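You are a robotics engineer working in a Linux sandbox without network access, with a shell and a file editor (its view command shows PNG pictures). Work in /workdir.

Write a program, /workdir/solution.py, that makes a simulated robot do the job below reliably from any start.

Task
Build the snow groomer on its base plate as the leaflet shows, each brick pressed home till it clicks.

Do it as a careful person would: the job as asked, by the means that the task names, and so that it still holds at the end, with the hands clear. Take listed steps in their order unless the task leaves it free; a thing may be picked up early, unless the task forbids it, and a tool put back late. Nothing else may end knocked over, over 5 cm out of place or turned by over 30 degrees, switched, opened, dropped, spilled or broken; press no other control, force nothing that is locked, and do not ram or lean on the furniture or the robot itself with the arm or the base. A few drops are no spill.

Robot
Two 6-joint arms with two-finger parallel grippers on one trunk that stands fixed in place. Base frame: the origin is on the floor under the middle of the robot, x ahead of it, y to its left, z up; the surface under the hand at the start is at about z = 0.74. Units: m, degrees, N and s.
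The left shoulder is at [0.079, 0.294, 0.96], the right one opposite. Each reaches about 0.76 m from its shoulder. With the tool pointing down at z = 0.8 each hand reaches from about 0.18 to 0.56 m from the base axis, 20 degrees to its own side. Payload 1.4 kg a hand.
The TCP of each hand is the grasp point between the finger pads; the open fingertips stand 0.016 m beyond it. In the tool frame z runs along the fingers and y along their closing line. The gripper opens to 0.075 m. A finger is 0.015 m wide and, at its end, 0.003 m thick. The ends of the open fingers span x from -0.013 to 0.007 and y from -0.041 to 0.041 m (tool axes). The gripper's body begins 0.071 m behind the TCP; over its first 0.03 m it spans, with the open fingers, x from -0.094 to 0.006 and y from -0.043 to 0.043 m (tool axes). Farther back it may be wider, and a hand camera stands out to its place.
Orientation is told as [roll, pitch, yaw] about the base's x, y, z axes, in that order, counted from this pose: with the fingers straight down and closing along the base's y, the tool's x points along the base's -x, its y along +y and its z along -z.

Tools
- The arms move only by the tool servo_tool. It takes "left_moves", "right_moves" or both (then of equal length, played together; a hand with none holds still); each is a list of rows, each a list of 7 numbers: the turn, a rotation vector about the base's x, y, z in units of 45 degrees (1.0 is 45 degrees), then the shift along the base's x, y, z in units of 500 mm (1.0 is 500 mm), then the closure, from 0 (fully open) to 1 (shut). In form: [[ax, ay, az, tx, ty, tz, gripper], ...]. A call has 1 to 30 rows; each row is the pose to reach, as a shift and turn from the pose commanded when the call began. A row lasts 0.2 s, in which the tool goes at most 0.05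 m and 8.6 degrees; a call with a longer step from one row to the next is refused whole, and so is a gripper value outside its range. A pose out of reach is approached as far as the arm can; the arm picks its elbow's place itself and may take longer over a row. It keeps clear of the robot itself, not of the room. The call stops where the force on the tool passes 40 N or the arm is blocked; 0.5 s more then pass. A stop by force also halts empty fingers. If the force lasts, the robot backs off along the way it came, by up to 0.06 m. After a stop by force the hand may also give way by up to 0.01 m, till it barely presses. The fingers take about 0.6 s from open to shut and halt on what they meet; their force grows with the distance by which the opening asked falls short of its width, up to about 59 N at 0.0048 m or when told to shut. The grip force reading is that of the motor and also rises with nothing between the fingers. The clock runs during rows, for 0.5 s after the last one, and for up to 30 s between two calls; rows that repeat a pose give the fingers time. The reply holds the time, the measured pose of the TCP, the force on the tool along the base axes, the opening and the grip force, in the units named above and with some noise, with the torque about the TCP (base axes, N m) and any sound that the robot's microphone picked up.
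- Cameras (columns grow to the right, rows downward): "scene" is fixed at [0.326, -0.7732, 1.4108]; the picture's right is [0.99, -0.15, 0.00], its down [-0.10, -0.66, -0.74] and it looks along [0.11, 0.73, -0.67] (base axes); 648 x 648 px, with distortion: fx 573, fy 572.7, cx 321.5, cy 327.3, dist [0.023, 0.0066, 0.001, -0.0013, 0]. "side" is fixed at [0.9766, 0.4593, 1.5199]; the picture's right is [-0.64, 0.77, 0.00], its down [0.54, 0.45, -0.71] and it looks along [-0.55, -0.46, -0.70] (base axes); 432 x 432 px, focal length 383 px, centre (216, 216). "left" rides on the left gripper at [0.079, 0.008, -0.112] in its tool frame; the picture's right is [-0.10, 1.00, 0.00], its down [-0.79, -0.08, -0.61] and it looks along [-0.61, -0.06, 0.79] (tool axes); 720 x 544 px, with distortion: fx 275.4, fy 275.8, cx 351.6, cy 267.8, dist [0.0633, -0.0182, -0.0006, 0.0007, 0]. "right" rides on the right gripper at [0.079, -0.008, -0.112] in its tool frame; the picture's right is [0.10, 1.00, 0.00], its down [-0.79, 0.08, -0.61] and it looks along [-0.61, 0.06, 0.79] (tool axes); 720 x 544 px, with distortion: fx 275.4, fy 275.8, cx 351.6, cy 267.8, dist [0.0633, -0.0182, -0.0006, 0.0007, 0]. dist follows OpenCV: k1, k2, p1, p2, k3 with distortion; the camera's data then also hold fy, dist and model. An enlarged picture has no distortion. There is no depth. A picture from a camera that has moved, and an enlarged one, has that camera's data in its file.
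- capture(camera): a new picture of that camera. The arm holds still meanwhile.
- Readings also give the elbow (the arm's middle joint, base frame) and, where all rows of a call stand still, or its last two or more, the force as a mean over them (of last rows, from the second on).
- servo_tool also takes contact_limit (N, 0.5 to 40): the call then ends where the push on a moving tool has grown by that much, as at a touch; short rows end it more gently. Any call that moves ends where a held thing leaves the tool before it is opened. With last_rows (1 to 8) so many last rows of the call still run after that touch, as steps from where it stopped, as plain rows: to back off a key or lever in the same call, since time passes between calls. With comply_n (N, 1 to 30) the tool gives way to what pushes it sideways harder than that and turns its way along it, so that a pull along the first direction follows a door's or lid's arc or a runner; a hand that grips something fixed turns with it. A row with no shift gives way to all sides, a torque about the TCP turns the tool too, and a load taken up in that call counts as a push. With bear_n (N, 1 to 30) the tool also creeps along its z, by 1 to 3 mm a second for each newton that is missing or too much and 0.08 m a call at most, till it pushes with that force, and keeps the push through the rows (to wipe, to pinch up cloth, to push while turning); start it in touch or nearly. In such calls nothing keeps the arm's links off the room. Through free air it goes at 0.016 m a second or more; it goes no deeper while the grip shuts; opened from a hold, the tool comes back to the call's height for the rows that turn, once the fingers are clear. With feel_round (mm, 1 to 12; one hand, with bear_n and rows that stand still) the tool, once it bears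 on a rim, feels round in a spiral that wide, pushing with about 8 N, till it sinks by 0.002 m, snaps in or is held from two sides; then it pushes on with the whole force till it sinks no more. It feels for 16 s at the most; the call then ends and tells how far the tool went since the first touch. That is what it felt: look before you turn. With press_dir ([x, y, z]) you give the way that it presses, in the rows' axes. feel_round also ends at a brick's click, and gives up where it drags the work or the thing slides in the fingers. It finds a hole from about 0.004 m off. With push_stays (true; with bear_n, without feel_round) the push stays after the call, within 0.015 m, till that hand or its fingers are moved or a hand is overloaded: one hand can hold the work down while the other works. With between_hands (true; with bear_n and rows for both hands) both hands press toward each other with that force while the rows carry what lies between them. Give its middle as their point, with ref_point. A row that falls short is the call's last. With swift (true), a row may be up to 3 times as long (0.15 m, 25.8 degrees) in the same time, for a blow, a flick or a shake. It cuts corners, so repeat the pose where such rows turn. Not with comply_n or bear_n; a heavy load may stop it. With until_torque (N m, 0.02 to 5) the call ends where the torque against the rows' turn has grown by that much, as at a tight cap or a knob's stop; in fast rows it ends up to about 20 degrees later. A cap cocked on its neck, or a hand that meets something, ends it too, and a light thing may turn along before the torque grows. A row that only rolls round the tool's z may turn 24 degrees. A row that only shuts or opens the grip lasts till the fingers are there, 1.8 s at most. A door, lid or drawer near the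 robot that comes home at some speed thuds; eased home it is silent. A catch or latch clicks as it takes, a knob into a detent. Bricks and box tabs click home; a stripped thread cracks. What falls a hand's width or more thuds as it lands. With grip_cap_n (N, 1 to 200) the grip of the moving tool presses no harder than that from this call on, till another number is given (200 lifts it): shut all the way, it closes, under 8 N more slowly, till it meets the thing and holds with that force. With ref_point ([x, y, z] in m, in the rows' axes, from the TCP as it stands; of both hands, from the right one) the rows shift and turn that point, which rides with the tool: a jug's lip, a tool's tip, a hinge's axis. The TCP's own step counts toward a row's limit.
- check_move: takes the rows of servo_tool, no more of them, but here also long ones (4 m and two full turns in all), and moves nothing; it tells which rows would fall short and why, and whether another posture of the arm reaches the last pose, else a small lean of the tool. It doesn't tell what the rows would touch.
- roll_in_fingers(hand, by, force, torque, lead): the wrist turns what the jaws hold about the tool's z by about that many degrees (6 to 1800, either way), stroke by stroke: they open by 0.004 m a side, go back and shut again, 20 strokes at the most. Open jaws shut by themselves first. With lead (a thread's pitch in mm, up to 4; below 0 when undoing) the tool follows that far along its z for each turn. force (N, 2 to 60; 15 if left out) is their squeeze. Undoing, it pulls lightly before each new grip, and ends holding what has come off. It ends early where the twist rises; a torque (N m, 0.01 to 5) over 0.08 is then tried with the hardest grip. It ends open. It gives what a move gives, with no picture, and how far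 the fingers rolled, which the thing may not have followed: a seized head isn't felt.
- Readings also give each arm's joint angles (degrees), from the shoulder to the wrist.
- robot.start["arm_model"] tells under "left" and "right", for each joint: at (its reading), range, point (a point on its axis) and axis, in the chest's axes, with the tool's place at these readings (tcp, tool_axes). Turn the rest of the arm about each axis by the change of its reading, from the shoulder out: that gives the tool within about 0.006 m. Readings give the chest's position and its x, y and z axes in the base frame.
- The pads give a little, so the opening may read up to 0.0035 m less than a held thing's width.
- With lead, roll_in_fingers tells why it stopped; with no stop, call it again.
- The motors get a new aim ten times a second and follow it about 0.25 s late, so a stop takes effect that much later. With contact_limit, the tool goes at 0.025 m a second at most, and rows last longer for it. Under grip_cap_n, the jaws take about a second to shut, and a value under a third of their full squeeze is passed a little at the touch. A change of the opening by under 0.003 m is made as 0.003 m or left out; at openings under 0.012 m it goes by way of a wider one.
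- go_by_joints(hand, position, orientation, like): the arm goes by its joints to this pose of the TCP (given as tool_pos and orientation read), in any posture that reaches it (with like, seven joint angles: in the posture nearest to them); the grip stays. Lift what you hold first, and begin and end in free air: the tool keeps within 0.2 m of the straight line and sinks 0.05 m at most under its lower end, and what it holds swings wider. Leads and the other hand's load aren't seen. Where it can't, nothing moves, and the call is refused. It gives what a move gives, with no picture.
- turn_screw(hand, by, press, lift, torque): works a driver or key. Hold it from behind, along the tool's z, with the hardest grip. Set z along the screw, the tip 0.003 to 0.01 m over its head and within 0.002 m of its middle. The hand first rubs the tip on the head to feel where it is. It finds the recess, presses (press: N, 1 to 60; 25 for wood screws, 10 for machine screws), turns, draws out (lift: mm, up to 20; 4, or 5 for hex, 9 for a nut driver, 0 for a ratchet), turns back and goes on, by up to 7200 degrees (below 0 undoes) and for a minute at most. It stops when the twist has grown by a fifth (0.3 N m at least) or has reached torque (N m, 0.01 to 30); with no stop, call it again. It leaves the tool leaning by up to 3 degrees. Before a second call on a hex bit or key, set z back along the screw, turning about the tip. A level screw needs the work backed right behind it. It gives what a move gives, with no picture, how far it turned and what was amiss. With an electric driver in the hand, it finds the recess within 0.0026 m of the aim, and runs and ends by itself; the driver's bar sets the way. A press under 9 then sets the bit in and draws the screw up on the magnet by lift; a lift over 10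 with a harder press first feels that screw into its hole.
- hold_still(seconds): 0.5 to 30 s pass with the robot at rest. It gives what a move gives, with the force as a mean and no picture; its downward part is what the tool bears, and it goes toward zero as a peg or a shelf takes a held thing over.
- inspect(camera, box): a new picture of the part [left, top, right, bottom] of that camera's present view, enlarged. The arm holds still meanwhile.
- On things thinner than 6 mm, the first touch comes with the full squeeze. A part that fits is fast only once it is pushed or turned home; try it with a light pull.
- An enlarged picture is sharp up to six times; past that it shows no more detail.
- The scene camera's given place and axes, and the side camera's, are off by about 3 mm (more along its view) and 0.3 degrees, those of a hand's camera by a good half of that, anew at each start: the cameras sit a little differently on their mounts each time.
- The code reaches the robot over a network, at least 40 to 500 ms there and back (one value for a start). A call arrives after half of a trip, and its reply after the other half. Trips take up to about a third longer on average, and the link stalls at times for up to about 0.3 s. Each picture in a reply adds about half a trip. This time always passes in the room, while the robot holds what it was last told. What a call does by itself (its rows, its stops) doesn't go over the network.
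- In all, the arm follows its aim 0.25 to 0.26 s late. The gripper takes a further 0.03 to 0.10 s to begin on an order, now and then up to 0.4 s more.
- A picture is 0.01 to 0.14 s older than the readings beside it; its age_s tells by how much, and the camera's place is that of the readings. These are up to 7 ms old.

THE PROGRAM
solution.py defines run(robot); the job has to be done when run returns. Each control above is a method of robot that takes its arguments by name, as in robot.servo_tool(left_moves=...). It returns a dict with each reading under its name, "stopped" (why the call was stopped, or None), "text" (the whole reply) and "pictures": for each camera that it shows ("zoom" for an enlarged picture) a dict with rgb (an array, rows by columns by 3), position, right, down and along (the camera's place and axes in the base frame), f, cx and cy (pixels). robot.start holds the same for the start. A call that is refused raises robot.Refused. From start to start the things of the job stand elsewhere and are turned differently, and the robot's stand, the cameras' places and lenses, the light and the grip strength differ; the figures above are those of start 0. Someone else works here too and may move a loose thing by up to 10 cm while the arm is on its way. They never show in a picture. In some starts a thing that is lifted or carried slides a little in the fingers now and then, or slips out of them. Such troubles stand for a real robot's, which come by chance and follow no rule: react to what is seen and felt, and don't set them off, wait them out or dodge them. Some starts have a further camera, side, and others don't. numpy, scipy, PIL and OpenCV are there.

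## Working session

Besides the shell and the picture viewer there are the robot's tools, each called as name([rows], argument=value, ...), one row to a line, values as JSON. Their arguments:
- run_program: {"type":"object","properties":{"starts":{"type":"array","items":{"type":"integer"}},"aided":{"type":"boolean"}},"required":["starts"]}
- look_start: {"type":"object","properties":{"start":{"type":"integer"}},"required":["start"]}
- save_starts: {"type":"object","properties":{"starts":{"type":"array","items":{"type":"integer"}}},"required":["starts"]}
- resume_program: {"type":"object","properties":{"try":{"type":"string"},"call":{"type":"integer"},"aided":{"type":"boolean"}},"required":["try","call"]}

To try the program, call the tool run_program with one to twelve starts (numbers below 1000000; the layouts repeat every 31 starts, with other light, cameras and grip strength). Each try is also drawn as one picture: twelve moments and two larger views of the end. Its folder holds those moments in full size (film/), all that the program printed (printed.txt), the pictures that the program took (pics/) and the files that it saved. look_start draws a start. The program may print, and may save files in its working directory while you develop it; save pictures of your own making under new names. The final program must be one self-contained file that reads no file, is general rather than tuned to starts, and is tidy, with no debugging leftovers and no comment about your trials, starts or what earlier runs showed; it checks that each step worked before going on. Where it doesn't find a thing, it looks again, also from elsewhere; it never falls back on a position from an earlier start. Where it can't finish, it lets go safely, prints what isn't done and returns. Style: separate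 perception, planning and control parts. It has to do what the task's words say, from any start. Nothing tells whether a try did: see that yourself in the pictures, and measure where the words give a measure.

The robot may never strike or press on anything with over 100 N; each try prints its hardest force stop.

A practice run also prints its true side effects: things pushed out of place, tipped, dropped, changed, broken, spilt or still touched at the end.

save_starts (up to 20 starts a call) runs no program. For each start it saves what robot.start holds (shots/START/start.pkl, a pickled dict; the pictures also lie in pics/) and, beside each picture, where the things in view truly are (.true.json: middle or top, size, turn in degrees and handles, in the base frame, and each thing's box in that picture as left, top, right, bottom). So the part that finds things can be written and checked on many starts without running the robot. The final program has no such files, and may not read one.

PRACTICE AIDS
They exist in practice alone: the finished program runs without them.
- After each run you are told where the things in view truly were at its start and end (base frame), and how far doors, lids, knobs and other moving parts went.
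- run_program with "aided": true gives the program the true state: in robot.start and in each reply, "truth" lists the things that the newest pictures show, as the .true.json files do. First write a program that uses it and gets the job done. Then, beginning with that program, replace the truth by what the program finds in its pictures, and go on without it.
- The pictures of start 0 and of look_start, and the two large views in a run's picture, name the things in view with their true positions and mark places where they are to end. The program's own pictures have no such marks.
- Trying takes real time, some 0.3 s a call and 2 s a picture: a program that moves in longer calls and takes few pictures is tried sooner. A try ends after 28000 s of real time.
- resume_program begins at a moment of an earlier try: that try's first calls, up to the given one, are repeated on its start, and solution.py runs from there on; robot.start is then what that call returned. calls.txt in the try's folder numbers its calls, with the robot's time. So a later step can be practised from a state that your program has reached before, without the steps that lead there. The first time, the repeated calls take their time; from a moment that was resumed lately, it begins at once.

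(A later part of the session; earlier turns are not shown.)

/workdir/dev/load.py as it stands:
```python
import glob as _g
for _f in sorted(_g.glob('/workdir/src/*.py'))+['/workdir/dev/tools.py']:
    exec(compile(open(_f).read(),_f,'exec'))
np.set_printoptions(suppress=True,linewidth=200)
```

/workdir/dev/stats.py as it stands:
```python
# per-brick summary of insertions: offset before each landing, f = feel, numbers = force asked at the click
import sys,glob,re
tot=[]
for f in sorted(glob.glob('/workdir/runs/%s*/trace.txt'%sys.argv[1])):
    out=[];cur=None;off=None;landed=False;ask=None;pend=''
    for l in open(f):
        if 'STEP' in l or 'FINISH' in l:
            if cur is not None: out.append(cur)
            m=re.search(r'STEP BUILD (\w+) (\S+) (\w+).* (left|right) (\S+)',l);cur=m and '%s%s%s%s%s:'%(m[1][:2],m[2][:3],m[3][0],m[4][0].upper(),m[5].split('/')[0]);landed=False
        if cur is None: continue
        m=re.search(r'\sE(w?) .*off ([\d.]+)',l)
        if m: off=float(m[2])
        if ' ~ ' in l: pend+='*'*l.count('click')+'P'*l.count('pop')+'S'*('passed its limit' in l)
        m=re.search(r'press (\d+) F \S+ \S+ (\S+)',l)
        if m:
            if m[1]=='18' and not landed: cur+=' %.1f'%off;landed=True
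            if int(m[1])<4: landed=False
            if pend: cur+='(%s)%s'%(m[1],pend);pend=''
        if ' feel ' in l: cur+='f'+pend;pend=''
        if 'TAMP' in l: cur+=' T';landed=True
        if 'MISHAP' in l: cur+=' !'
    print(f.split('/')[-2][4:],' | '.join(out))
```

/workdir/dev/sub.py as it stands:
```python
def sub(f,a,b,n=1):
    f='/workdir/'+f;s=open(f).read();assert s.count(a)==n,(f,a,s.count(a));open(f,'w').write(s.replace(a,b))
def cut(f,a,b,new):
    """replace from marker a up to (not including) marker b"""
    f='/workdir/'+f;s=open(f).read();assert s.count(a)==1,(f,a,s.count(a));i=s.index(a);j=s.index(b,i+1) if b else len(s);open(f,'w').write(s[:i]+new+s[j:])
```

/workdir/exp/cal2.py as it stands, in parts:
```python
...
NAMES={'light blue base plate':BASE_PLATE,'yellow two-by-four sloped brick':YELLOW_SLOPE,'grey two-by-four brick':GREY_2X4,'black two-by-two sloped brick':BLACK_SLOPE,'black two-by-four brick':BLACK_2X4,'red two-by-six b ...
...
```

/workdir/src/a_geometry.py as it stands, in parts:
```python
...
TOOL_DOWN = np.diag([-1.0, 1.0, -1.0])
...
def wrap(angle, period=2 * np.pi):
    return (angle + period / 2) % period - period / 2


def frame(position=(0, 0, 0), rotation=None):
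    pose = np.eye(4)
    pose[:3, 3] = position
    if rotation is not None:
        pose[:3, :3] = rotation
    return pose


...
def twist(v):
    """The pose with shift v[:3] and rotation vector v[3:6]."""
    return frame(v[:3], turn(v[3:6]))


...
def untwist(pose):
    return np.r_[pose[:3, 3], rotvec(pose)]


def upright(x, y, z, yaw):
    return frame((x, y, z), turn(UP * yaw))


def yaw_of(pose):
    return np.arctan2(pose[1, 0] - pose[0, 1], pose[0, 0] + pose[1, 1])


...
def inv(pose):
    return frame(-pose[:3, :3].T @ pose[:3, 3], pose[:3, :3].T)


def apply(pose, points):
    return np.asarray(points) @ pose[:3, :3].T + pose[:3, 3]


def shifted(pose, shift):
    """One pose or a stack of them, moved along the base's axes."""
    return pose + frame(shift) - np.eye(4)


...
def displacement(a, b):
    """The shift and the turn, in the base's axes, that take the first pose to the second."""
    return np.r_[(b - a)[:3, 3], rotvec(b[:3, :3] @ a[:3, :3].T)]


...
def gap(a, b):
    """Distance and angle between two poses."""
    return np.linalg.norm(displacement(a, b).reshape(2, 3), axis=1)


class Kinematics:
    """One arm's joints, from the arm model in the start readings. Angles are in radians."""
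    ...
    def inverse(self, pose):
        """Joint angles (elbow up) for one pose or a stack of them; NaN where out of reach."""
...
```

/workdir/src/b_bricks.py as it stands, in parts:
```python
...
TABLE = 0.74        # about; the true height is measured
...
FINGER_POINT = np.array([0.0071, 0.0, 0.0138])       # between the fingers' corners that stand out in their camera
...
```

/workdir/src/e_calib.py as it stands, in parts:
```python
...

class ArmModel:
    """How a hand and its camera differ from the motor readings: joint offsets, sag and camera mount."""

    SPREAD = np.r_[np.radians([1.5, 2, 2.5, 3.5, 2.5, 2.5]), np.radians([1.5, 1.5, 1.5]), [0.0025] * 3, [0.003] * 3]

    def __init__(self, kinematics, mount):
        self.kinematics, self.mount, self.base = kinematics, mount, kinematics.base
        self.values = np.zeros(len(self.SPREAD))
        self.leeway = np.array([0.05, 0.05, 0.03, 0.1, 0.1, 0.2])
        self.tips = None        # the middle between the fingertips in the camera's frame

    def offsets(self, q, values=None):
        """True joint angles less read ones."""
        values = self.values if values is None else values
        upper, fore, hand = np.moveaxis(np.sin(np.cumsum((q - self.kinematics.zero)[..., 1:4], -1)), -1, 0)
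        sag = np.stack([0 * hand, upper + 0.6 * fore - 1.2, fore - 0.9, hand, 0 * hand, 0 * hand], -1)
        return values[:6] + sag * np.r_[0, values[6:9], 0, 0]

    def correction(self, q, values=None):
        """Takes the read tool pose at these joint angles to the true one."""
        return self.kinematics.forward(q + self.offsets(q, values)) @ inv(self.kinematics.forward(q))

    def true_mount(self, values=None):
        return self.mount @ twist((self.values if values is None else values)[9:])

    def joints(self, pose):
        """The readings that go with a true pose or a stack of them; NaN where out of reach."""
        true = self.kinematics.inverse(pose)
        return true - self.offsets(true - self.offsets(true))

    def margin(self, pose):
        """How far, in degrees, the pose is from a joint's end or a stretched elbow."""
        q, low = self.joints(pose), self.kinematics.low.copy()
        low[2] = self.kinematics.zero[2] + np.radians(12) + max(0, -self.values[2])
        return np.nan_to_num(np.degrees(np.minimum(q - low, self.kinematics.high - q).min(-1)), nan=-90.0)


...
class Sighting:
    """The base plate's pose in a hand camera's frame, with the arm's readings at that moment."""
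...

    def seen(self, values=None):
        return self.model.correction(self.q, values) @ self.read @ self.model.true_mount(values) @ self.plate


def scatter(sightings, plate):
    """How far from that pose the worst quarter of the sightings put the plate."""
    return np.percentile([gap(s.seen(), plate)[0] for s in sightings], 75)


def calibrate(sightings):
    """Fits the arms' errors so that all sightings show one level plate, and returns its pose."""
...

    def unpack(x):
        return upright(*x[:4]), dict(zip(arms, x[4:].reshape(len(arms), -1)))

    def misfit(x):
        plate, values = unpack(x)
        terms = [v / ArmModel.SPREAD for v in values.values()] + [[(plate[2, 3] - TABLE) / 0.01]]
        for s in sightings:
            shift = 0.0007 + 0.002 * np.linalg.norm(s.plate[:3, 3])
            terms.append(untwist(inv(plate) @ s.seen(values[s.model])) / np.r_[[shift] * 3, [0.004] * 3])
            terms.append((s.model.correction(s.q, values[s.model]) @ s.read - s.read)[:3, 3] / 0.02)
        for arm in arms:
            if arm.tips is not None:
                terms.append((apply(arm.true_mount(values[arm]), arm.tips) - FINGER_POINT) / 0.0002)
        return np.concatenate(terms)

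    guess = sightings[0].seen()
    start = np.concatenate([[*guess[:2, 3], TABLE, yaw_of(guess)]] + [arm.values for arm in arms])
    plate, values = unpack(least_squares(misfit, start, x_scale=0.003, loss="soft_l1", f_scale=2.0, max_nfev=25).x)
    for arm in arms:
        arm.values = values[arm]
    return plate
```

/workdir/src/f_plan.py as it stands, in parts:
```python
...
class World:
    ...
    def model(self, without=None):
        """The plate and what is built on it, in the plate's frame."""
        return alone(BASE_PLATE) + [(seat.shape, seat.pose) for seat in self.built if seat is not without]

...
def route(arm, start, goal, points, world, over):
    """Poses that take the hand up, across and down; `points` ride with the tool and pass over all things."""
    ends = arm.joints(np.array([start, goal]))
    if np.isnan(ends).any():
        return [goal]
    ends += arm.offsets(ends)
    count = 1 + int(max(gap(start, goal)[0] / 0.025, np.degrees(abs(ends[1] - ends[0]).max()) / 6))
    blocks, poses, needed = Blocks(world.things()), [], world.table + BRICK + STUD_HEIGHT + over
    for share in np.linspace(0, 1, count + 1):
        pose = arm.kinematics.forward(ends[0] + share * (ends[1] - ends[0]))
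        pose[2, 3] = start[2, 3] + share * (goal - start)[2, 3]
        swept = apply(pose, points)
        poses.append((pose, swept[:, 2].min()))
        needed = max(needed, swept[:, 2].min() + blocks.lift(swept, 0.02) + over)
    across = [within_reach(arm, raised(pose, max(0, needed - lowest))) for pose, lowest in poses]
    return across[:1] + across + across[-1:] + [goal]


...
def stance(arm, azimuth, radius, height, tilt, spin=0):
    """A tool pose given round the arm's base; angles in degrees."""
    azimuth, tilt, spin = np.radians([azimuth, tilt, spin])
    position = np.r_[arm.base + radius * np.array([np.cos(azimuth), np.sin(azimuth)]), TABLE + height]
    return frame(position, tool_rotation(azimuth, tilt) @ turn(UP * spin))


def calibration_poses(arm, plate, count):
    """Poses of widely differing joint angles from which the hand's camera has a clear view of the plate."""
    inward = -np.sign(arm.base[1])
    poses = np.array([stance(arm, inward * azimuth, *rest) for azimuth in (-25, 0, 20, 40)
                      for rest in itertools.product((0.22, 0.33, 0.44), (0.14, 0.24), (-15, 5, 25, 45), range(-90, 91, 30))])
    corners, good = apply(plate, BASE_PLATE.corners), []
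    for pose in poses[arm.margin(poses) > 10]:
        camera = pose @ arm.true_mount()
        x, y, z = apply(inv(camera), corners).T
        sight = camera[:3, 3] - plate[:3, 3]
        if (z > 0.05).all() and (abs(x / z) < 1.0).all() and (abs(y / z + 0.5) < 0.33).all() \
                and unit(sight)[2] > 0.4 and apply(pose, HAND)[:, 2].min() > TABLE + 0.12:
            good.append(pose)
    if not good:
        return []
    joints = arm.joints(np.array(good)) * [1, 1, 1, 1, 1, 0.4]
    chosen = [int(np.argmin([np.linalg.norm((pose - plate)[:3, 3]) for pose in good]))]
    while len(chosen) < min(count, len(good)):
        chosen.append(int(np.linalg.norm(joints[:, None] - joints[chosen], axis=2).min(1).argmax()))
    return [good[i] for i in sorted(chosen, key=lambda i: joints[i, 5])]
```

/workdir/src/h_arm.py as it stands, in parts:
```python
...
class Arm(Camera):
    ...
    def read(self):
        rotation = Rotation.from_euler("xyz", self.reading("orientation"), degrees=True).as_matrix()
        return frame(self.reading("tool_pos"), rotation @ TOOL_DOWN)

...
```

```bash
cd /workdir; cat > dev/calfit.py <<'E'
exec(open('/workdir/dev/load.py').read())
import glob
def load_all():
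    D={}
    for f in sorted(glob.glob('/workdir/runs/022*/cal.pkl')):
        o=pickle.load(open(f,'rb'));o['models']={}
        for n,a in o['arms'].items():
            m=ArmModel(Kinematics(o['arm_model'][n],np.array(o['chest'])),a['mount']);m.tips=a['tips'];o['models'][n]=m
        for v in o['views']:
            m=o['models'][v['arm']];seen=v['read']@m.mount@v['local']
            sh=[s for s in NAMES.values() if s.name==v['shape']][0]
            v['true']=min(v['true']@sh.turns,key=lambda p:gap(p,seen)[1])
        D[int(f.split('start')[1].split('/')[0])]=o
    return D
E
python3 - <<'E'
exec(open('/workdir/dev/calfit.py').read())
D=load_all()
for st,o in D.items():
    for n,m in o['models'].items():
        V=[v for v in o['views'] if v['arm']==n and v['score']>.6]
        def res(x,V=V):
            t=[x/(ArmModel.SPREAD*2)]
            for v in V:
                e=untwist(inv(v['true'])@Sighting(m,v['q'],v['read'],v['local']).seen(x))
                t.append(e/(np.r_[[.0015]*3,.005,.005,.008] if v['kind']!='brick' else np.r_[[.0015]*3,.03,.03,.03]))
            if m.tips is not None: t.append((apply(m.true_mount(x),m.tips)-FINGER_POINT)/.0002)
            return np.concatenate(t)
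        r=least_squares(res,np.zeros(15),x_scale=.003,loss='soft_l1',f_scale=2);x=r.x
        E=np.array([untwist(inv(v['true'])@Sighting(m,v['q'],v['read'],v['local']).seen(x)) for v in V])
        sh=np.array([displacement(v['read'],m.correction(v['q'],x)@v['read']) for v in V if v['kind']=='brick'])
        print(st,n[0],len(V),np.degrees(x[:9]).round(1),(x[9:]*1e3).round(1),'rms',(np.median(abs(E[:,:3]),0)*1e3).round(1),'tcp',(sh.mean(0)[:3]*1e3).round(0),np.degrees(np.linalg.norm(sh[:,3:],axis=1).mean()).round(1))
E
```

```text
1 r 17 [-0.2 -1.6  1.6 -1.8 -1.4  1.6  1.6 -0.2  0.8] [ 0.8 -0.7 -0.5 -7.  -3.9 -4.9] rms [2.  3.  1.2] tcp [2. 3. 4.] 2.6
1 l 19 [ 0.3  0.4 -0.2  0.4  1.3 -0.2  0.1 -0.7  0.8] [-1.3 -1.2  1.3 -5.5 -2.7 -0.9] rms [0.9 0.7 1. ] tcp [-2.  3. -5.] 1.6
10 r 17 [ 0.7 -0.6  0.4 -0.6  1.3 -0.7  0.7 -0.7  0.2] [ 0.1  1.1 -0.1 -2.9  1.6 -0.9] rms [0.7 0.8 1. ] tcp [1. 1. 2.] 1.9
10 l 17 [-0.1  1.6 -0.7  1.7  2.  -3.3 -1.1  0.6 -0.2] [ 0.6  2.8 -0.7  9.  -2.4 -3.4] rms [2.3 3.2 2.2] tcp [ -0.  10. -10.] 4.3
13 r 17 [ 0.5 -1.   0.9 -1.2  0.9  0.9  1.1 -0.1  0.6] [ 1.6 -1.  -0.4 -7.6  1.4 -1.7] rms [0.8 1.2 0.5] tcp [1. 2. 2.] 1.3
13 l 16 [ 0.1  0.1 -0.1  0.1  0.8 -0.4  0.3 -0.4  0.6] [ 0.8  0.  -0.8  1.  -8.3 -1. ] rms [0.6 0.5 1.1] tcp [ 0.  2. -0.] 1.0
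16 r 19 [-1.  -0.5  0.5 -0.3 -1.8  2.6  0.5  0.   0.5] [-0.8 -0.4  3.9 -1.9  2.7  0.5] rms [0.6 1.3 0.2] tcp [-0. -2.  1.] 4.0
16 l 17 [ 1.6 -1.5  1.4 -2.2  2.9  0.8  1.6 -1.5  0.9] [-0.4 -0.2  5.1 -3.3 -3.3 -0.9] rms [1.5 1.1 1.1] tcp [-2. -8.  4.] 2.8
19 r 18 [ 0.9  0.5 -0.4  0.6  2.4 -2.3 -0.1 -0.1  0.3] [ 0.5  0.2 -2.8  2.6  2.1 -0.4] rms [0.9 1.9 0.8] tcp [-1. -2. -3.] 3.9
19 l 17 [-0.7  0.6 -0.1  0.5 -0.2  1.8 -0.  -1.6  1.3] [-2.2 -0.3  1.2 -3.   1.4  0.4] rms [1.1 1.5 1.1] tcp [-1.  7. -7.] 2.9
28 r 17 [-0.7 -1.5  1.3 -1.5 -2.5  0.   1.3  0.1  0.9] [-2.  -0.6 -2.3 -6.1 -4.3 -1.2] rms [1.  2.  0.8] tcp [1. 1. 5.] 2.6
28 l 17 [-0.4 -0.1  0.3 -0.1 -0.1  2.2  0.6 -0.4  1. ] [ 0.  -1.   2.9 -2.9 -6.2 -2.6] rms [0.6 1.1 1.4] tcp [-2.  3. -3.] 2.7
4 r 17 [-0.2  1.6 -1.4  2.2  1.8  0.6 -1.2  0.4  0.3] [ 0.6  1.1  0.7  4.8  3.  -1.1] rms [4.3 3.2 1.6] tcp [-3. -7. -7.] 3.1
4 l 18 [-1.   1.  -0.6  1.1 -0.7  0.1 -0.2 -0.   1.1] [-1.2 -1.8 -0.7  0.3 -2.4  2.1] rms [1.6 1.7 1. ] tcp [-0.  8. -7.] 2.2
7 r 17 [-0.4 -0.8  0.7 -0.8 -1.3  0.6  1.   0.1  0.9] [-0.5 -1.9 -1.3 -5.5 -1.2  1.1] rms [0.9 1.1 0.6] tcp [-0.  1.  2.] 1.5
7 l 17 [ 0.5  0.6 -0.4  0.6  1.9 -0.7  0.2  0.4  0.9] [ 2.   0.6  1.5  2.2 -3.3  0.8] rms [0.6 1.2 1. ] tcp [-1.  3. -4.] 2.4
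70 r 19 [-3.   5.4 -4.9  7.7 -3.8 -3.6 -3.   1.4 -0.8] [ 2.4  2.1  0.9 11.  -7.8 -4.3] rms [5.5 5.  3.2] tcp [ -8. -19. -28.] 8.0
70 l 19 [-0.2  0.8 -0.9  1.3  0.7 -2.8 -0.3  0.2  0.8] [-0.7 -0.7 -2.6  1.  -2.7  0.8] rms [1.3 1.6 0.9] tcp [-1.  6. -2.] 3.0
85 r 18 [ 1.2 -0.9  0.7 -1.3  2.5 -0.2  1.2  0.1  0.7] [ 0.9 -0.  -2.1 -1.5  1.7  1.7] rms [0.9 1.2 0.9] tcp [2. 3. 2.] 2.9
85 l 19 [-1.3  0.4  0.2  0.5 -1.7  1.6  0.2  0.6  1. ] [ 0.9  0.3  0.1  4.8 -3.3 -4. ] rms [1.2 1.4 1.2] tcp [-1.  7. -6.] 3.4
86 r 19 [ 0.9 -2.3  2.  -2.6  0.6  1.3  2.3  0.   0.9] [  0.9  -2.2   2.3 -11.4  -3.1   2.6] rms [2.  2.8 0.9] tcp [1. 7. 8.] 2.4
86 l 18 [ 0.   0.1  0.   0.   0.4 -1.5  0.3 -0.2  0.8] [-0.3  1.8  0.5 -1.2 -7.1  1.9] rms [0.5 0.8 0.7] tcp [-0.  3. -2.] 1.7
91 r 20 [-0.1  0.6 -0.5  0.5 -0.5 -5.5 -0.  -0.   0.3] [ 2.4  0.9  0.4 -1.4  0.3  4. ] rms [0.8 1.  0.8] tcp [-1. -2. -3.] 5.5
91 l 17 [-0.6  0.   0.2 -0.  -0.7  2.6  0.6  0.5  1.2] [  4.   -1.1   4.1  -1.6 -18.8  -1. ] rms [0.8 1.  2. ] tcp [-1.  3. -3.] 3.2
```

```bash
cd /workdir; python3 - <<'E'
exec(open('/workdir/dev/calfit.py').read())
D=load_all()
for st,n in ((70,'right'),(4,'right'),(10,'left')):
    o=D[st];m=o['models'][n];print(st,n,(apply(m.mount,m.tips)-FINGER_POINT)*1e3)
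    for v in o['views']:
        if v['arm']==n:
            tool=v['true']@inv(v['local'])@inv(m.mount);d=displacement(v['read'],tool);t=untwist(inv(v['read'])@tool)
            qt=m.kinematics.inverse(tool);qr=m.kinematics.inverse(v['read'])
            print(v['kind'][:3],'%.2f'%v['score'],np.degrees(v['q']).round().astype(int),'base',(d[:3]*1e3).round(0),np.degrees(d[3:]).round(1),'dq',np.degrees(qt-qr).round(1))
E
```

```text
70 right [ 0.75409551 -1.33687777 -0.13829889]
std 0.83 [35  7 84 64 90  0] base [  3. -25. -17.] [-4.6  9.6  2.2] dq [-4.5  7.3 -6.6 10.  -3.4 -5.9]
std 0.76 [ 45 -54 148  34 110 -73] base [ 18. -19. -39.] [-5.6  8.1  3. ] dq [-15.3   6.8   1.5  -1.  -14.1 -12. ]
std 0.80 [ 29 -21 132  13  97 -55] base [ 14. -14. -41.] [-4.6  9.6  2.8] dq [-5.6  8.7 -3.9  5.5 -6.6 -5.3]
std 0.77 [ 15  -9 146 -12  89  27] base [  7.  -9. -38.] [-2.5 10.2  2.9] dq [-3.2 10.6 -7.2  7.4 -4.5 -4. ]
std 0.84 [17 25 98 21 91 28] base [ -1. -14. -26.] [-2.2 10.5  2.4] dq [ -2.4   8.8 -11.3  13.3  -3.1  -3.8]
std 0.81 [  7 -29 130  44  88  50] base [  0.  -5. -26.] [-0.3 10.4  2.6] dq [-2.7 10.1 -3.6  4.3 -3.3 -4.2]
mor 0.82 [ 45  -2 108  39  94 -24] base [  8. -30. -25.] [-6.4  8.6  2.4] dq [-6.   6.1 -4.1  8.5 -5.1 -6.8]
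mor 0.80 [ 20  14 121 -10  93   1] base [  7. -14. -38.] [-3.6 10.2  2.7] dq [-3.   8.2 -9.  11.5 -4.3 -3.7]
mor 0.83 [20 23 77 44 92  2] base [  0. -15. -26.] [-2.9 10.4  2.5] dq [ -2.4   9.6 -11.9  13.1  -3.1  -3.9]
mor 0.80 [ 40 -46 142  30  93   2] base [ 10. -22. -37.] [-5.3  8.5  2.7] dq [-11.6   7.9  -0.2   2.8 -11.2  -8.9]
mor 0.75 [  1 -46 141  30  92   1] base [  8.   0. -39.] [ 0.  10.4  2.7] dq [-1.6 11.1 -1.   0.4 -3.3 -2.7]
mor 0.85 [ 16  -2 108  38  91  28] base [  1. -13. -25.] [-2.  10.4  2.4] dq [-2.9  8.8 -7.   8.8 -3.3 -4.2]
mor 0.84 [ 35 -18 129  15  89  28] base [ 10. -21. -38.] [-5.5  9.   2.5] dq [-6.1  8.2 -3.9  6.8 -6.5 -5.6]
bri 0.86 [-22  56  59  35  92   1] base [ -5.  18. -20.] [5.1 9.6 2.1] dq [  1.1  13.6 -24.3  21.6  -1.5  -0.4]
bri 0.77 [-20  30 104  35  93  70] base [-1. 15. -7.] [5.9 9.6 1.3] dq [  1.1   8.8 -12.9  15.2  -2.3  -0. ]
bri 0.88 [11 56 60 34 93  2] base [ -9. -12. -21.] [-0.5 10.9  2.4] dq [ -1.7  13.4 -23.7  21.1  -2.9  -3.1]
bri 0.82 [29 57 57 55 93 26] base [ -5. -26.  -7.] [-3.5 10.5  2.4] dq [ -2.8  12.8 -22.4  20.4  -2.3  -5. ]
bri 0.75 [42 47 84 -6 93  2] base [ 14. -29. -40.] [-7.4  8.4  2.2] dq [ -3.8   7.2 -11.3  15.2  -4.4  -4.1]
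bri 0.80 [60 62 54 13 93  2] base [ 18. -39. -39.] [-10.2   6.5   2.4] dq [ -4.1   8.1 -13.6  17.6  -4.7  -4.5]
4 right [ 0.60400483 -1.02379454 -0.13134218]
std 0.81 [  0 -23 109  69  90   0] base [-2.  1. -6.] [-1.3  3.8 -1.3] dq [ 1.4  2.8 -1.1  2.1  2.1  2. ]
std 0.76 [ 43 -54 149  39 104 -73] base [  7.  -9. -11.] [-3.5  2.3 -1.8] dq [-3.2  3.9 -0.  -0.3 -0.2 -1.9]
std 0.76 [ 20  -9 146  -6  89   0] base [  3.  -4. -12.] [-2.3  3.5 -1.5] dq [ 0.1  4.1 -3.   2.9  1.8  0.4]
std 0.82 [ 30 -46 142  36  82  23] base [  6.  -6. -14.] [-3.   3.  -1.6] dq [-1.1  3.9 -0.5  0.6  1.2 -0.4]
std 0.81 [ -8 -27 127  51  85  23] base [-1.  2. -7.] [-0.6  3.9 -1.4] dq [ 1.9  3.2 -1.3  1.8  2.5  2.5]
std 0.82 [37 23 78 50 88 28] base [ 4. -7. -9.] [-3.9  2.3 -1.1] dq [-0.3  3.7 -4.7  5.3  1.9 -0.1]
mor 0.78 [ 36 -33 134  51  95 -76] base [ 3. -9. -7.] [-3.7  2.4 -1.3] dq [-1.2  3.6 -1.3  1.7  1.5 -0.7]
mor 0.79 [ 29 -20 134  18  95 -54] base [  4.  -5. -12.] [-2.9  3.3 -1.5] dq [-0.4  3.9 -2.2  2.6  1.5  0. ]
mor 0.77 [ -1 -45 141  34  88   0] base [  2.   1. -13.] [-0.6  3.9 -1.6] dq [ 1.9  3.9 -0.5  0.4  3.   2. ]
mor 0.84 [ 20   0 106  44  88   0] base [ 1. -4. -7.] [-2.8  3.2 -1.4] dq [ 0.2  3.3 -3.   3.6  2.1  0.7]
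mor 0.82 [ 34 -18 129  21  84  25] base [  6.  -7. -14.] [-3.4  2.8 -1.7] dq [-0.7  3.6 -2.   2.6  1.6 -0.3]
bri 0.78 [-31  56  57  52  86  -8] base [ 0. 13. -5.] [ 1.9  4.1 -0.7] dq [ 1.4  4.4 -7.4  7.4  0.9  2. ]
bri 0.83 [-1 61 53 32 87 -1] base [ -2.   4. -10.] [-1.1  4.4 -0.8] dq [  0.9   6.  -11.1   9.4   1.9   0.9]
bri 0.78 [ 4 54 64 58 88 -6] base [-1. -0. -1.] [-2.2  3.8 -0.4] dq [ 0.6  4.9 -8.5  7.5  1.9  0.9]
bri 0.85 [23 34 99 43 88 23] base [ 3. -6. -1.] [-3.3  3.2 -0.8] dq [-0.3  3.6 -5.5  6.1  1.8  0.5]
bri 0.73 [ 42  53  65  58  88 -42] base [  5. -13.  -0.] [-4.8  1.1 -1.1] dq [-0.6  3.8 -6.3  6.6  2.8  0.4]
bri 0.75 [59 49 82  0 88 -1] base [ 10. -11. -17.] [-5.2  1.3 -1.3] dq [-1.   3.2 -5.1  7.   1.3 -1. ]
10 left [ 0.71899952 -0.08751216  1.69749642]
std 0.80 [  0 -23 110  68  90   0] base [-1.  2. -4.] [ 2.9  3.7 -2.1] dq [ 1.7  2.9 -1.6  2.4  2.5 -1.5]
std 0.76 [ 42 -54 149  39 104 -72] base [ 7.  6. -9.] [ 6.   1.1 -1. ] dq [-1.7  3.7  0.1 -0.2  0.8 -4.7]
std 0.82 [ 44  16  86  70  89 -25] base [ 7. 10. -1.] [ 5.3  1.  -2.9] dq [-0.3  3.5 -4.   4.8  2.7 -3.5]
std 0.79 [ 31 -46 141  36  80  24] base [  5.   9. -15.] [ 5.2  1.2 -1.3] dq [-1.2  3.6 -0.4  1.2  0.9 -4.6]
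std 0.77 [ -6 -27 126  52  84  26] base [-2. -0. -7.] [ 2.7  3.7 -2.2] dq [ 2.1  3.  -1.5  2.1  2.6 -1.4]
std 0.75 [ 16  -8 146  -6  84  29] base [  2.   6. -13.] [ 4.5  2.7 -1. ] dq [ 0.2  3.4 -2.6  3.4  1.8 -3.2]
mor 0.80 [ 30 -20 132  18  93 -51] base [  4.   6. -10.] [ 5.3  2.  -0.9] dq [-0.1  3.3 -1.8  2.6  1.8 -3.3]
mor 0.81 [ 29  -4 111  44  91 -52] base [ 3.  6. -5.] [ 5.1  2.  -2.1] dq [ 0.3  3.2 -2.7  3.6  2.3 -3.2]
mor 0.79 [ 48 -26 125  52  90 -22] base [ 8. 13. -6.] [ 5.7  0.3 -2. ] dq [-1.5  2.9 -1.1  2.5  1.8 -4.7]
mor 0.71 [ 51 -44 164  13  94 -21] base [ 10.  14. -12.] [ 5.9  0.1 -1. ] dq [-3.6  4.6 -0.6  0.1 -0.6 -5.9]
mor 0.72 [ 12 -43 164  11  82  25] base [  2.   6. -14.] [ 4.3  2.7 -1.2] dq [ 0.2  5.8 -1.1 -0.7  1.7 -3.3]
bri 0.79 [59 65 44 37 87  3] base [  8.  15. -16.] [ 6.3 -0.8 -1.3] dq [ -0.4   6.1 -10.2   9.2   2.4  -3.6]
bri 0.76 [51 54 62 50 89  9] base [ 7. 15. -5.] [ 5.2  1.1 -3. ] dq [-0.8  4.2 -7.   7.4  1.7 -4.3]
bri 0.72 [50 54 64 28 88  2] base [  6.  13. -12.] [ 6.2  0.2 -1.3] dq [-0.3  4.3 -7.1  7.8  2.4 -3.3]
bri 0.71 [37 61 50 45 87  2] base [ 3. 12. -8.] [ 5.4  1.8 -1.7] dq [ -0.3   6.9 -12.7  10.6   2.3  -3. ]
bri 0.70 [ 3 63 46 67 87 44] base [-5.  2. -1.] [ 2.1  3.4 -2.7] dq [  0.6   5.7 -10.9   8.8   1.9  -2.1]
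bri 0.83 [ 2 65 48 24 87  3] base [ -3.  -3. -10.] [ 3.4  4.2 -0.8] dq [  1.1   5.9 -11.6  10.1   2.6  -1.9]
```

```bash
cd /workdir; cat >> dev/calfit.py <<'E'
def corr(m,q,x): return shifted(m.correction(q,x[:15]),x[15:18])
def seen(m,v,x): return corr(m,v['q'],x)@v['read']@m.true_mount(x[:15])@v['local']
E
python3 - <<'E'
exec(open('/workdir/dev/calfit.py').read())
D=load_all();R={}
SP=np.r_[np.radians([5]*6),np.radians([2]*3),[.0025]*3,[.003]*3,[.05]*3]
for st,o in D.items():
    for n,m in o['models'].items():
        V=[v for v in o['views'] if v['arm']==n and v['score']>.6]
        def res(x,V=V):
            t=[x/SP]
            for v in V:
                e=untwist(inv(v['true'])@seen(m,v,x))
                t.append(e/(np.r_[[.001]*3,.004,.004,.008] if v['kind']!='brick' else np.r_[[.001]*3,.03,.03,.03]))
            if m.tips is not None: t.append((apply(m.true_mount(x[:15]),m.tips)-FINGER_POINT)/.0002)
            return np.concatenate(t)
        r=least_squares(res,np.zeros(18),x_scale=.003,loss='soft_l1',f_scale=2);x=r.x;R[st,n]=x
        E=np.array([untwist(inv(v['true'])@seen(m,v,x)) for v in V])
        print(st,n[0],np.degrees(x[:9]).round(1),(x[9:15]*1e3).round(1),(x[15:]*1e3).round(0),'med',(np.median(abs(E[:,:3]),0)*1e3).round(1))
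pickle.dump(R,open('/tmp/R.pkl','wb'))
E
```

```text
1 r [-0.4 -0.2  0.1 -3.1 -1.   1.6  0.3  0.2  0.3] [ 0.1 -0.1 -0.4 -2.6  0.8 -0.8] [-14.  -2.   1.] med [0.7 0.5 0.7]
1 l [ 0.5 -0.1  0.7  0.4  1.2 -0.1  0.5 -0.4  0.9] [-1.6 -1.5  1.2 -7.2 -1.5  0.1] [ 5. -0.  2.] med [0.3 0.8 0.6]
10 r [ 0.1 -0.2  0.1 -1.3  1.3 -1.1  0.4 -0.6  0.8] [-0.   1.2  0.  -2.5  1.9  1.3] [-6.  4.  1.] med [0.5 0.6 0.9]
10 l [ 0.7 -0.1  1.2  3.1  2.1 -2.6  0.7  1.1  1. ] [ 0.1  1.8 -0.9  1.6  0.3  0.4] [18. -3.  1.] med [0.7 1.2 1. ]
13 r [ 0.2 -0.4  0.6 -1.9  0.9  0.7  0.6  0.1  0.5] [ 1.6 -0.5 -0.3 -4.3  1.2 -0.4] [-6.  1.  2.] med [0.6 0.6 0.5]
13 l [ 0.3 -0.1  0.3  0.3  0.8 -0.4  0.5 -0.5  0.5] [ 0.5 -0.3 -0.9 -0.8 -6.  -1.3] [3. 1. 0.] med [0.6 0.6 0.7]
16 r [-0.5 -0.4  0.8 -0.6 -1.8  2.8  0.5  0.2  0.4] [-0.5 -0.4  3.9 -2.4  0.8 -0.3] [ 1. -5.  2.] med [0.3 0.5 0.3]
16 l [ 0.6 -0.5  1.6 -4.1  2.6  0.3  0.9 -1.2  0.8] [-0.3  0.2  5.2 -0.3 -4.  -2.1] [-12.  -3.   6.] med [0.8 1.3 0.7]
19 r [ 0.6 -0.2  0.6  0.9  2.4 -2.4  0.6  0.1  0.6] [ 0.4 -0.3 -2.9 -1.3  2.2  1.2] [6. 5. 0.] med [0.4 0.7 0.4]
19 l [ 0.1  0.2  1.8 -0.2 -0.1  2.1  0.4 -0.3  0.8] [-2.2 -0.5  1.1 -4.3  1.3  0.7] [10.  4.  7.] med [0.6 1.  1.1]
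28 r [-0.8 -0.3  0.1 -2.2 -2.5 -0.1  0.5  0.1  0.7] [-2.1 -0.1 -2.2 -2.4 -3.1 -1.7] [-9. -2.  1.] med [0.6 0.5 0.3]
28 l [-0.  -0.   0.6 -0.3 -0.3  2.4  0.6  0.1  0.9] [-0.3 -1.   2.9 -2.9 -4.7 -1.3] [3. 4. 2.] med [0.6 0.5 1.6]
4 r [ 0.4 -0.1  0.3  4.2  2.2  0.8  0.7 -0.3  0.9] [ 0.6 -0.1  0.4 -3.6  2.5  1.4] [19.  4. -2.] med [0.5 0.3 0.2]
4 l [-0.4  0.2  0.9  1.2 -0.6  0.2  0.5  0.8  1.2] [-1.4 -2.2 -0.9 -2.5 -0.3  0.1] [10. -0.  3.] med [0.5 0.7 0.6]
7 r [-0.4 -0.1  0.3 -1.3 -1.4  0.7  0.5 -0.   0.6] [-0.6 -1.6 -1.2 -3.3 -0.4 -0.7] [-4. -3.  2.] med [0.4 0.8 0.6]
7 l [ 0.8 -0.3  0.9  0.9  2.1 -0.6  0.8  0.2  1. ] [ 1.8 -0.1  1.3 -2.5 -2.5 -0.8] [ 8. -1.  1.] med [0.6 0.5 0.8]
70 r [-0.7  0.3  0.6 10.  -3.1 -2.1  0.3  0.6 -0. ] [ 2.4 -0.2  0.5 -4.6 -8.  -3.6] [41. -4. -5.] med [1.1 0.8 0.6]
70 l [ 0.  -0.3  0.7  1.5  0.7 -2.8  0.5  0.3  1. ] [-0.9 -1.4 -2.7 -4.  -0.9  0. ] [ 9. -3.  2.] med [0.4 0.5 0.7]
85 r [ 0.5 -0.4  0.4 -1.9  2.4 -0.4  0.8  0.   0.6] [ 0.8  0.2 -2.   0.1  2.4  1.8] [-6.  4.  1.] med [0.4 0.7 0.8]
85 l [-0.6 -0.2  0.7  1.2 -1.6  2.   0.6  0.5  1. ] [ 0.6 -0.4 -0.1  0.6 -2.1 -1.3] [ 9.  3. -0.] med [0.6 0.8 0.9]
86 r [ 0.3 -0.2  0.2 -4.3  0.3  1.2  0.6 -0.2  0.3] [ 0.7 -1.3  2.5 -4.6 -0.2 -0.7] [-18.  -3.   2.] med [0.5 0.7 0.9]
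86 l [-0.2 -0.3  0.5  0.2  0.5 -1.8  0.7 -0.1  1.1] [-0.5  1.6  0.4 -2.8 -5.7 -1. ] [ 2. -4.  1.] med [0.6 0.3 0.4]
91 r [-0.1 -0.1  0.6  0.5 -0.5 -5.4  0.5  0.1  0.6] [ 2.4  0.7  0.3 -3.4  0.4  2.4] [6. 2. 2.] med [0.7 0.8 0.7]
91 l [-0.3 -0.3  0.7  0.3 -0.9  2.6  0.9  0.4  1.1] [  3.3  -1.5   4.   -4.3 -14.7  -2. ] [5. 2. 1.] med [0.8 0.5 1.8]
```

```bash
cd /workdir; python3 - <<'E'
exec(open('/workdir/dev/calfit.py').read())
D=load_all();R=pickle.load(open('/tmp/R.pkl','rb'))
X=np.array(list(R.values()))
print(np.degrees(X[:,:9]).mean(0).round(2),np.degrees(X[:,:9]).std(0).round(2));print((X[:,9:]*1e3).mean(0).round(1),(X[:,9:]*1e3).std(0).round(1))
out=[]
for az in (-20,-10,0,10,20):
  for r in (.25,.35,.45):
    for z in (.02,.1,.2):
      for tilt in (-10,0,10):
        S=[]
        for (st,n),x in R.items():
            m=D[st]['models'][n];p=stance(m,az*-np.sign(m.base[1]),r,z,tilt);q=m.kinematics.inverse(p)
            S.append((corr(m,q,x)@p-p)[:3,3])
        S=np.array(S)*1e3;out.append((np.linalg.norm(S.std(0)),az,r,z,tilt,S.mean(0).round(1),S.std(0).round(1)))
for o in sorted((o for o in out if np.isfinite(o[0])),key=lambda o:o[0])[:8]: print(o)
m=D[1]['models']['left'];print(np.degrees(m.kinematics.at),np.degrees(m.kinematics.zero))
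E
```

```text
[ 0.03 -0.17  0.63  0.15  0.23 -0.1   0.59  0.05  0.73] [0.46 0.2  0.42 2.85 1.61 1.98 0.16 0.46 0.29]
[ 0.2 -0.3  0.4 -2.7 -1.7 -0.4  3.4 -0.1  1.3] [ 1.4  1.   2.1  1.9  3.9  1.4 12.1  3.1  2.3]
(np.float64(1.53405684079544), 0, 0.35, 0.2, 0, array([0.2, 0. , 1. ]), array([1.2, 0.7, 0.7]))
(np.float64(1.5642425167842022), 0, 0.35, 0.1, 0, array([-0.4,  0. ,  1.1]), array([1.2, 0.7, 0.7]))
(np.float64(1.714594178016665), 0, 0.45, 0.1, 0, array([ 0. , -0.1, -0.2]), array([1.2, 1. , 0.8]))
(np.float64(1.7427294647511091), 0, 0.25, 0.2, 0, array([-0.1,  0.2,  1.4]), array([1.1, 1.1, 0.7]))
(np.float64(1.7517656455290378), 0, 0.45, 0.02, 0, array([-0.6, -0.1, -0.2]), array([1.2, 1. , 0.8]))
(np.float64(1.8407108261740335), 0, 0.35, 0.02, 0, array([-0.7,  0. ,  1.3]), array([1.5, 0.7, 0.7]))
(np.float64(1.9200163603324034), 0, 0.25, 0.1, 0, array([-0.3,  0.2,  1.7]), array([1.4, 1.1, 0.8]))
(np.float64(2.452391054588678), 0, 0.25, 0.02, 0, array([-0.4,  0.2,  2.2]), array([1.9, 1.1, 1. ]))
[28.89 12.4  83.63 83.74 90.18 28.62] [  0.01088861  -0.01517015  13.77092935 -13.75663714  90.00203475   0.00480148]
```

```bash
cd /workdir; python3 - <<'E'
exec(open('/workdir/dev/sub.py').read())
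f='src/e_calib.py'
cut(f,'class ArmModel:','    def true_mount','''class ArmModel:
    """How a hand and its camera differ from the motor readings.

    The values are the joints' offsets, their sag, the camera's mount, and the TCP's error in a middle posture.
    The last is small, since the readings are zeroed there."""

    USUAL = np.r_[np.radians([0, -0.2, 0.6, 0, 0, 0, 0.6, 0, 0.7]), np.zeros(9)]
    SPREAD = np.r_[np.radians([0.6, 0.4, 0.6, 3.5, 2.5, 2.5, 0.3, 0.5, 0.4]), [0.002] * 3, [0.003] * 3, [0.0015] * 3]

    def __init__(self, kinematics, mount):
        self.kinematics, self.mount, self.base = kinematics, mount, kinematics.base
        self.middle = kinematics.inverse(frame((self.base[0] + 0.35, self.base[1], TABLE + 0.15), TOOL_DOWN))
        self.adopt(self.USUAL)
        self.leeway = np.array([0.05, 0.05, 0.03, 0.1, 0.1, 0.2])
        self.tips = None        # the middle between the fingertips in the camera's frame

    def adopt(self, values):
        self.values, forward = values, self.kinematics.forward
        self.shift = values[15:] - (forward(self.middle + self.offsets(self.middle)) - forward(self.middle))[:3, 3]
        self.true_mount = self.mount @ twist(values[9:15])

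    def offsets(self, q):
        """True joint angles less read ones."""
        upper, fore, hand = np.moveaxis(np.sin(np.cumsum((q - self.kinematics.zero)[..., 1:4], -1)), -1, 0)
        sag = np.stack([0 * hand, upper + 0.6 * fore - 1.2, fore - 0.9, hand, 0 * hand, 0 * hand], -1)
        return self.values[:6] + sag * np.r_[0, self.values[6:9], 0, 0]

    def forward(self, q):
        """The true pose of the tool at these readings."""
        return shifted(self.kinematics.forward(q + self.offsets(q)), self.shift)

    def correction(self, q):
        """Takes the read tool pose at these joint angles to the true one."""
        return self.forward(q) @ inv(self.kinematics.forward(q))

''')
cut(f,'    def true_mount','    def margin','''    def joints(self, pose):
        """The readings that go with a true pose or a stack of them; NaN where out of reach."""
        true = self.kinematics.inverse(shifted(pose, -self.shift))
        return true - self.offsets(true - self.offsets(true))

''')
cut(f,'    def seen(self','def scatter','''    def seen(self):
        return self.model.correction(self.q) @ self.read @ self.model.true_mount @ self.plate


''')
s=open(f).read();s=s[:s.index('    def unpack(x):')]+'''    def unpack(x):
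        for arm, values in zip(arms, x[4:].reshape(len(arms), -1)):
            arm.adopt(values)
        return upright(*x[:4])

    def misfit(x):
        plate = unpack(x)
        terms = [(arm.values - arm.USUAL) / arm.SPREAD for arm in arms] + [[(plate[2, 3] - TABLE) / 0.01]]
        for s in sightings:
            shift = 0.0007 + 0.002 * np.linalg.norm(s.plate[:3, 3])
            terms.append(untwist(inv(plate) @ s.seen()) / np.r_[[shift] * 3, [0.004] * 3])
        for arm in arms:
            if arm.tips is not None:
                terms.append((apply(arm.true_mount, arm.tips) - FINGER_POINT) / 0.0002)
        return np.concatenate(terms)

    guess = sightings[0].seen()
    start = np.concatenate([[*guess[:2, 3], TABLE, yaw_of(guess)]] + [arm.values for arm in arms])
    return unpack(least_squares(misfit, start, x_scale=0.003, loss="soft_l1", f_scale=2.0, max_nfev=25).x)
'''
open(f,'w').write(s)
sub('src/f_plan.py','''    ends += arm.offsets(ends)
''','')
sub('src/f_plan.py','arm.kinematics.forward(ends[0]','arm.forward(ends[0]')
E
sed -i 's/true_mount()/true_mount/g' src/*.py; grep -n "true_mount\|\.values\|kinematics\." src/[f-j]*.py
cat > /tmp/c.py <<'E'
exec(open('/workdir/dev/calfit.py').read())
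import time
D=load_all();ALL=[]
for st,o in D.items():
    S=[];t0=time.time()
    for v in o['views']:
        if v['kind']=='std':
            S.append(Sighting(o['models'][v['arm']],v['q'],v['read'],v['local']))
            if len(S) in (1,6): calibrate(S)
    P=calibrate(S);tp=o['views'][0]['true'];line='%d plate %s %.1f sc %.1f'%(st,((P-tp)[:3,3]*1e3).round(1),np.degrees(wrap(yaw_of(P)-yaw_of(tp))),scatter(S,P)*1e3)
    for n,m in o['models'].items():
        E=np.array([(Sighting(m,v['q'],v['read'],v['local']).seen()-v['true'])[:3,3]*1e3 for v in o['views'] if v['arm']==n and v['kind']=='brick' and v['score']>.6])
        E[:,2]-=(P-tp)[2,3]*1e3;ALL+=list(E)
        line+=' | %s %s +-%s'%(n[0],E.mean(0).round(1),E.std(0).round(1))
    print(line,'%.0fs'%(time.time()-t0))
print(np.percentile(abs(np.array(ALL)),[50,90,100],axis=0).round(1))
E
OMP_NUM_THREADS=1 python3 /tmp/c.py
```

```text
src/f_plan.py:180:        camera = pose @ arm.true_mount
src/g_grasps.py:151:    return list(best.values())
src/h_arm.py:86:        return np.radians(self.reading("joint angles"))[self.model.kinematics.used]
src/h_arm.py:142:        old, new = (q + kinematics.torques(q, wrench) / self.STIFFNESS for wrench in (exerted, wanted))
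src/h_arm.py:143:        step = displacement(kinematics.forward(old), kinematics.forward(new))
src/h_arm.py:158:        view.pose, view.leeway = view.tool @ self.model.true_mount, self.model.leeway
src/h_arm.py:163:        mount = self.model.true_mount
src/h_arm.py:172:        self.lens.pose = self.pose @ self.model.true_mount
1 plate [1.5 0.2 0.6] 0.5 sc 2.0 | r [ 0.9  1.1 -2.9] +-[1.1 0.6 1.1] | l [ 0.1 -0.9 -1. ] +-[1.1 1.4 1.9] 2s
10 plate [ 1.5  0.3 -0.4] 0.4 sc 2.4 | r [ 0.2  0.  -2.7] +-[1.3 1.  1.3] | l [ 3.1 -1.   0.6] +-[0.7 1.9 2.7] 2s
13 plate [ 0.6 -0.4 -0.6] 0.1 sc 1.9 | r [ 1.1 -0.5 -0.2] +-[1.8 1.7 1.3] | l [ 0.6 -0.6 -0.5] +-[2.  0.3 1.5] 2s
16 plate [ 0.8 -0.  -0.9] -0.0 sc 2.3 | r [ 0.5  0.6 -0.6] +-[0.4 0.5 1. ] | l [ 0.2 -1.8 -1.2] +-[0.8 1.3 1.1] 3s
19 plate [ 0.1  0.1 -0.5] 0.2 sc 1.6 | r [0.6 1.1 0.2] +-[1.3 0.7 0.9] | l [-0.4 -1.5  0.3] +-[0.7 1.2 1.7] 2s
28 plate [ 0.6 -1.  -0.1] 0.2 sc 2.0 | r [-0.6  0.4 -1.3] +-[0.7 1.  0.8] | l [ 0.7 -1.1  0.9] +-[1.2 1.7 2.7] 2s
4 plate [ 0.2  0.1 -0.8] -0.1 sc 1.3 | r [0.6 0.  0.5] +-[1.3 2.6 1.5] | l [ 1.9 -0.9  1.1] +-[1.3 1.4 1.8] 3s
7 plate [ 1.1 -0.5 -0.3] 0.1 sc 1.3 | r [ 0.3  0.4 -0.7] +-[0.8 0.7 1.6] | l [ 1.5 -1.  -0.4] +-[1.3 1.8 2. ] 3s
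70 plate [ 1.  -0.7 -1.6] -0.1 sc 2.1 | r [ 4.1  2.1 -2.5] +-[4.1 1.6 1.3] | l [ 1.  -1.1 -0.3] +-[0.9 1.9 1.7] 3s
85 plate [ 1.  -0.6 -0.3] -0.4 sc 2.0 | r [-1.4 -0.8 -1.5] +-[0.8 1.2 1.2] | l [ 1.1 -1.1  0.7] +-[1.  0.8 2.2] 2s
86 plate [ 1.5 -0.9 -0.2] -0.6 sc 1.8 | r [ 0.7  0.  -2.4] +-[1.6 0.8 1.6] | l [ 1.8 -0.1 -0.7] +-[1.7 1.  1.1] 2s
91 plate [ 0.1 -0.5 -0.1] -0.6 sc 2.6 | r [ 0.2 -0.2 -1. ] +-[1.4 1.8 1.6] | l [-0.1 -0.1  0.2] +-[1.1 2.6 2.9] 2s
[[1.1 1.2 1.6]
 [3.1 2.9 3.6]
 [9.9 4.  5.3]]
```

```bash
cd /workdir; python3 dev/stats.py 021; grep -h "END\|FINISH" runs/021*/trace.txt | cut -c1-100; grep -c MISHAP runs/021*/trace.txt
```

```text
start70 gr2x4bR0: ! | gr2x4bR-10: ! | gr2x4bR20: 0.5(30)* | ye2x4sR0: 1.1f(46)*S | bl2x2sR0: 0.5f(46)S T(30)* | bl2x2sR0: ! | bl2x2sR-10: ! | bl2x2sR0: ! | bl2x2sR10: ! | bl2x2sR10: ! | bl2x2sR20: ! | bl2x2sR10: ! | bl2x2sR20: ! | bl2x2sR10: !
start71 gr2x4bR0: 1.1f(46)*S | ye2x4sR10: 1.9f(30)* | bl2x2sR0: 0.4f**P | bl2x2sR-10: 2.5f 0.8f 0.8f(46)S T(30)* | bl2x4bR0: 0.7f(46)S T(18)* | bl2x4bR0: 1.4f(46)S(2)*P T(18)* | ye1x2bR0: 1.5f 0.5f(30)*(3)P T(2)* | ye1x2bR0: 0.8f* | re2x6bR0: 0.9(30)* | re2x6bR0: 0.7(30)* | wh2x4bR0: 1.0f(30)* | re2x4pR0: 0.6(30)* | re2x4sR0: 0.4f 3.5f 1.1f(18)* | grroubR0: 1.0(46)* | orroubR20: 0.9(18)*
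start81 gr2x4bR0: 0.9f(46)S T(30)* | ye2x4sR0: 0.7(30)* | bl2x2sR-10: 0.9f*P(18)*P(30)*P(46)S T(30)* | bl2x2sR0: 0.9(18)* | bl2x4bR0: 0.5(30)* | bl2x4bR0: 0.9(30)* | ye1x2bR0: 1.0f* | ye1x2bR0: 0.3(18)* | re2x6bR20: 0.8(36)* | re2x6bR0: 0.3(30)* | wh2x4bR0: 0.8(30)* | re2x4pR10: 0.8(30)* | re2x4sR0: 0.5(30)* | grroubR0: 0.9f(30)* | orroubR0: 0.9(18)*
start85 gr2x4bL0: ! | gr2x4bL10: 0.4(30)* | ye2x4sL0: 0.8(30)* | bl2x2sL0: 0.8f* | bl2x2sL0: 0.5f(46)S T(30)* | bl2x4bL-10: 0.9(30)* | bl2x4bL0: 0.8f(46)S T(18)* | ye1x2bL0: 1.7f* | ye1x2bL0: 1.7f 1.0f*(2)*P | re2x6bL0: 0.5(30)* | re2x6bL0: 0.5(30)* | wh2x4bL0: 0.6f(30)* | re2x4pL0: 0.1(30)* | re2x4sL-10: 0.7(30)* | grroubL0: 0.7f 0.8f 0.2(18)* | orroubL0: 0.2(18)*
start86 gr2x4bL0: 0.9(36)* ! !
start91 gr2x4bR-10: 1.1(30)* | ye2x4sR0: 0.7f(46)S T(2)* | bl2x2sR0: 0.6(30)* | bl2x2sR0: 0.9f*P(36)*(2)P T(30)* | bl2x4bR0: 0.6f(46)S T(30)* | bl2x4bR-10: 1.0(30)* | ye1x2bR-10: 0.1f 0.8(18)* | ye1x2bR-10: 0.5(18)* | re2x6bR0: 1.0f(46)S T(18)* | re2x6bR-10: 0.2(30)* | wh2x4bR0: 0.5(30)* | re2x4pR0: 0.7(30)* | re2x4sR0: 1.1(30)* | grroubR0: 0.5(46)S T ! ! !
[527] FINISH built 3 home 3 t=1129 plate 454.1 -200.6 746.5 -0.0 -0.0 -149.9
[527] END cpu 230 MB 543
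[864] FINISH built 15 home 15 t=1571 plate 458.4 -193.6 737.9 0.0 0.0 -72.1
[864] END cpu 260 MB 443
[711] FINISH built 15 home 15 t=1202 plate 451.2 -287.5 740.0 0.0 0.0 -59.2
[711] END cpu 175 MB 465
[776] FINISH built 15 home 15 t=1364 plate 511.6 272.3 739.3 0.0 0.0 -76.1
[776] END cpu 221 MB 479
[148] FINISH built 1 home 1 t=286 plate 513.3 202.2 739.4 0.0 0.0 -89.5
[148] END cpu 56 MB 491
[785] FINISH built 13 home 13 t=1522 plate 445.8 -186.8 740.3 0.0 0.0 88.8
[785] END cpu 212 MB 496
runs/021_start70/trace.txt:17
runs/021_start71/trace.txt:0
runs/021_start81/trace.txt:1
runs/021_start85/trace.txt:1
runs/021_start86/trace.txt:2
runs/021_start91/trace.txt:5
```

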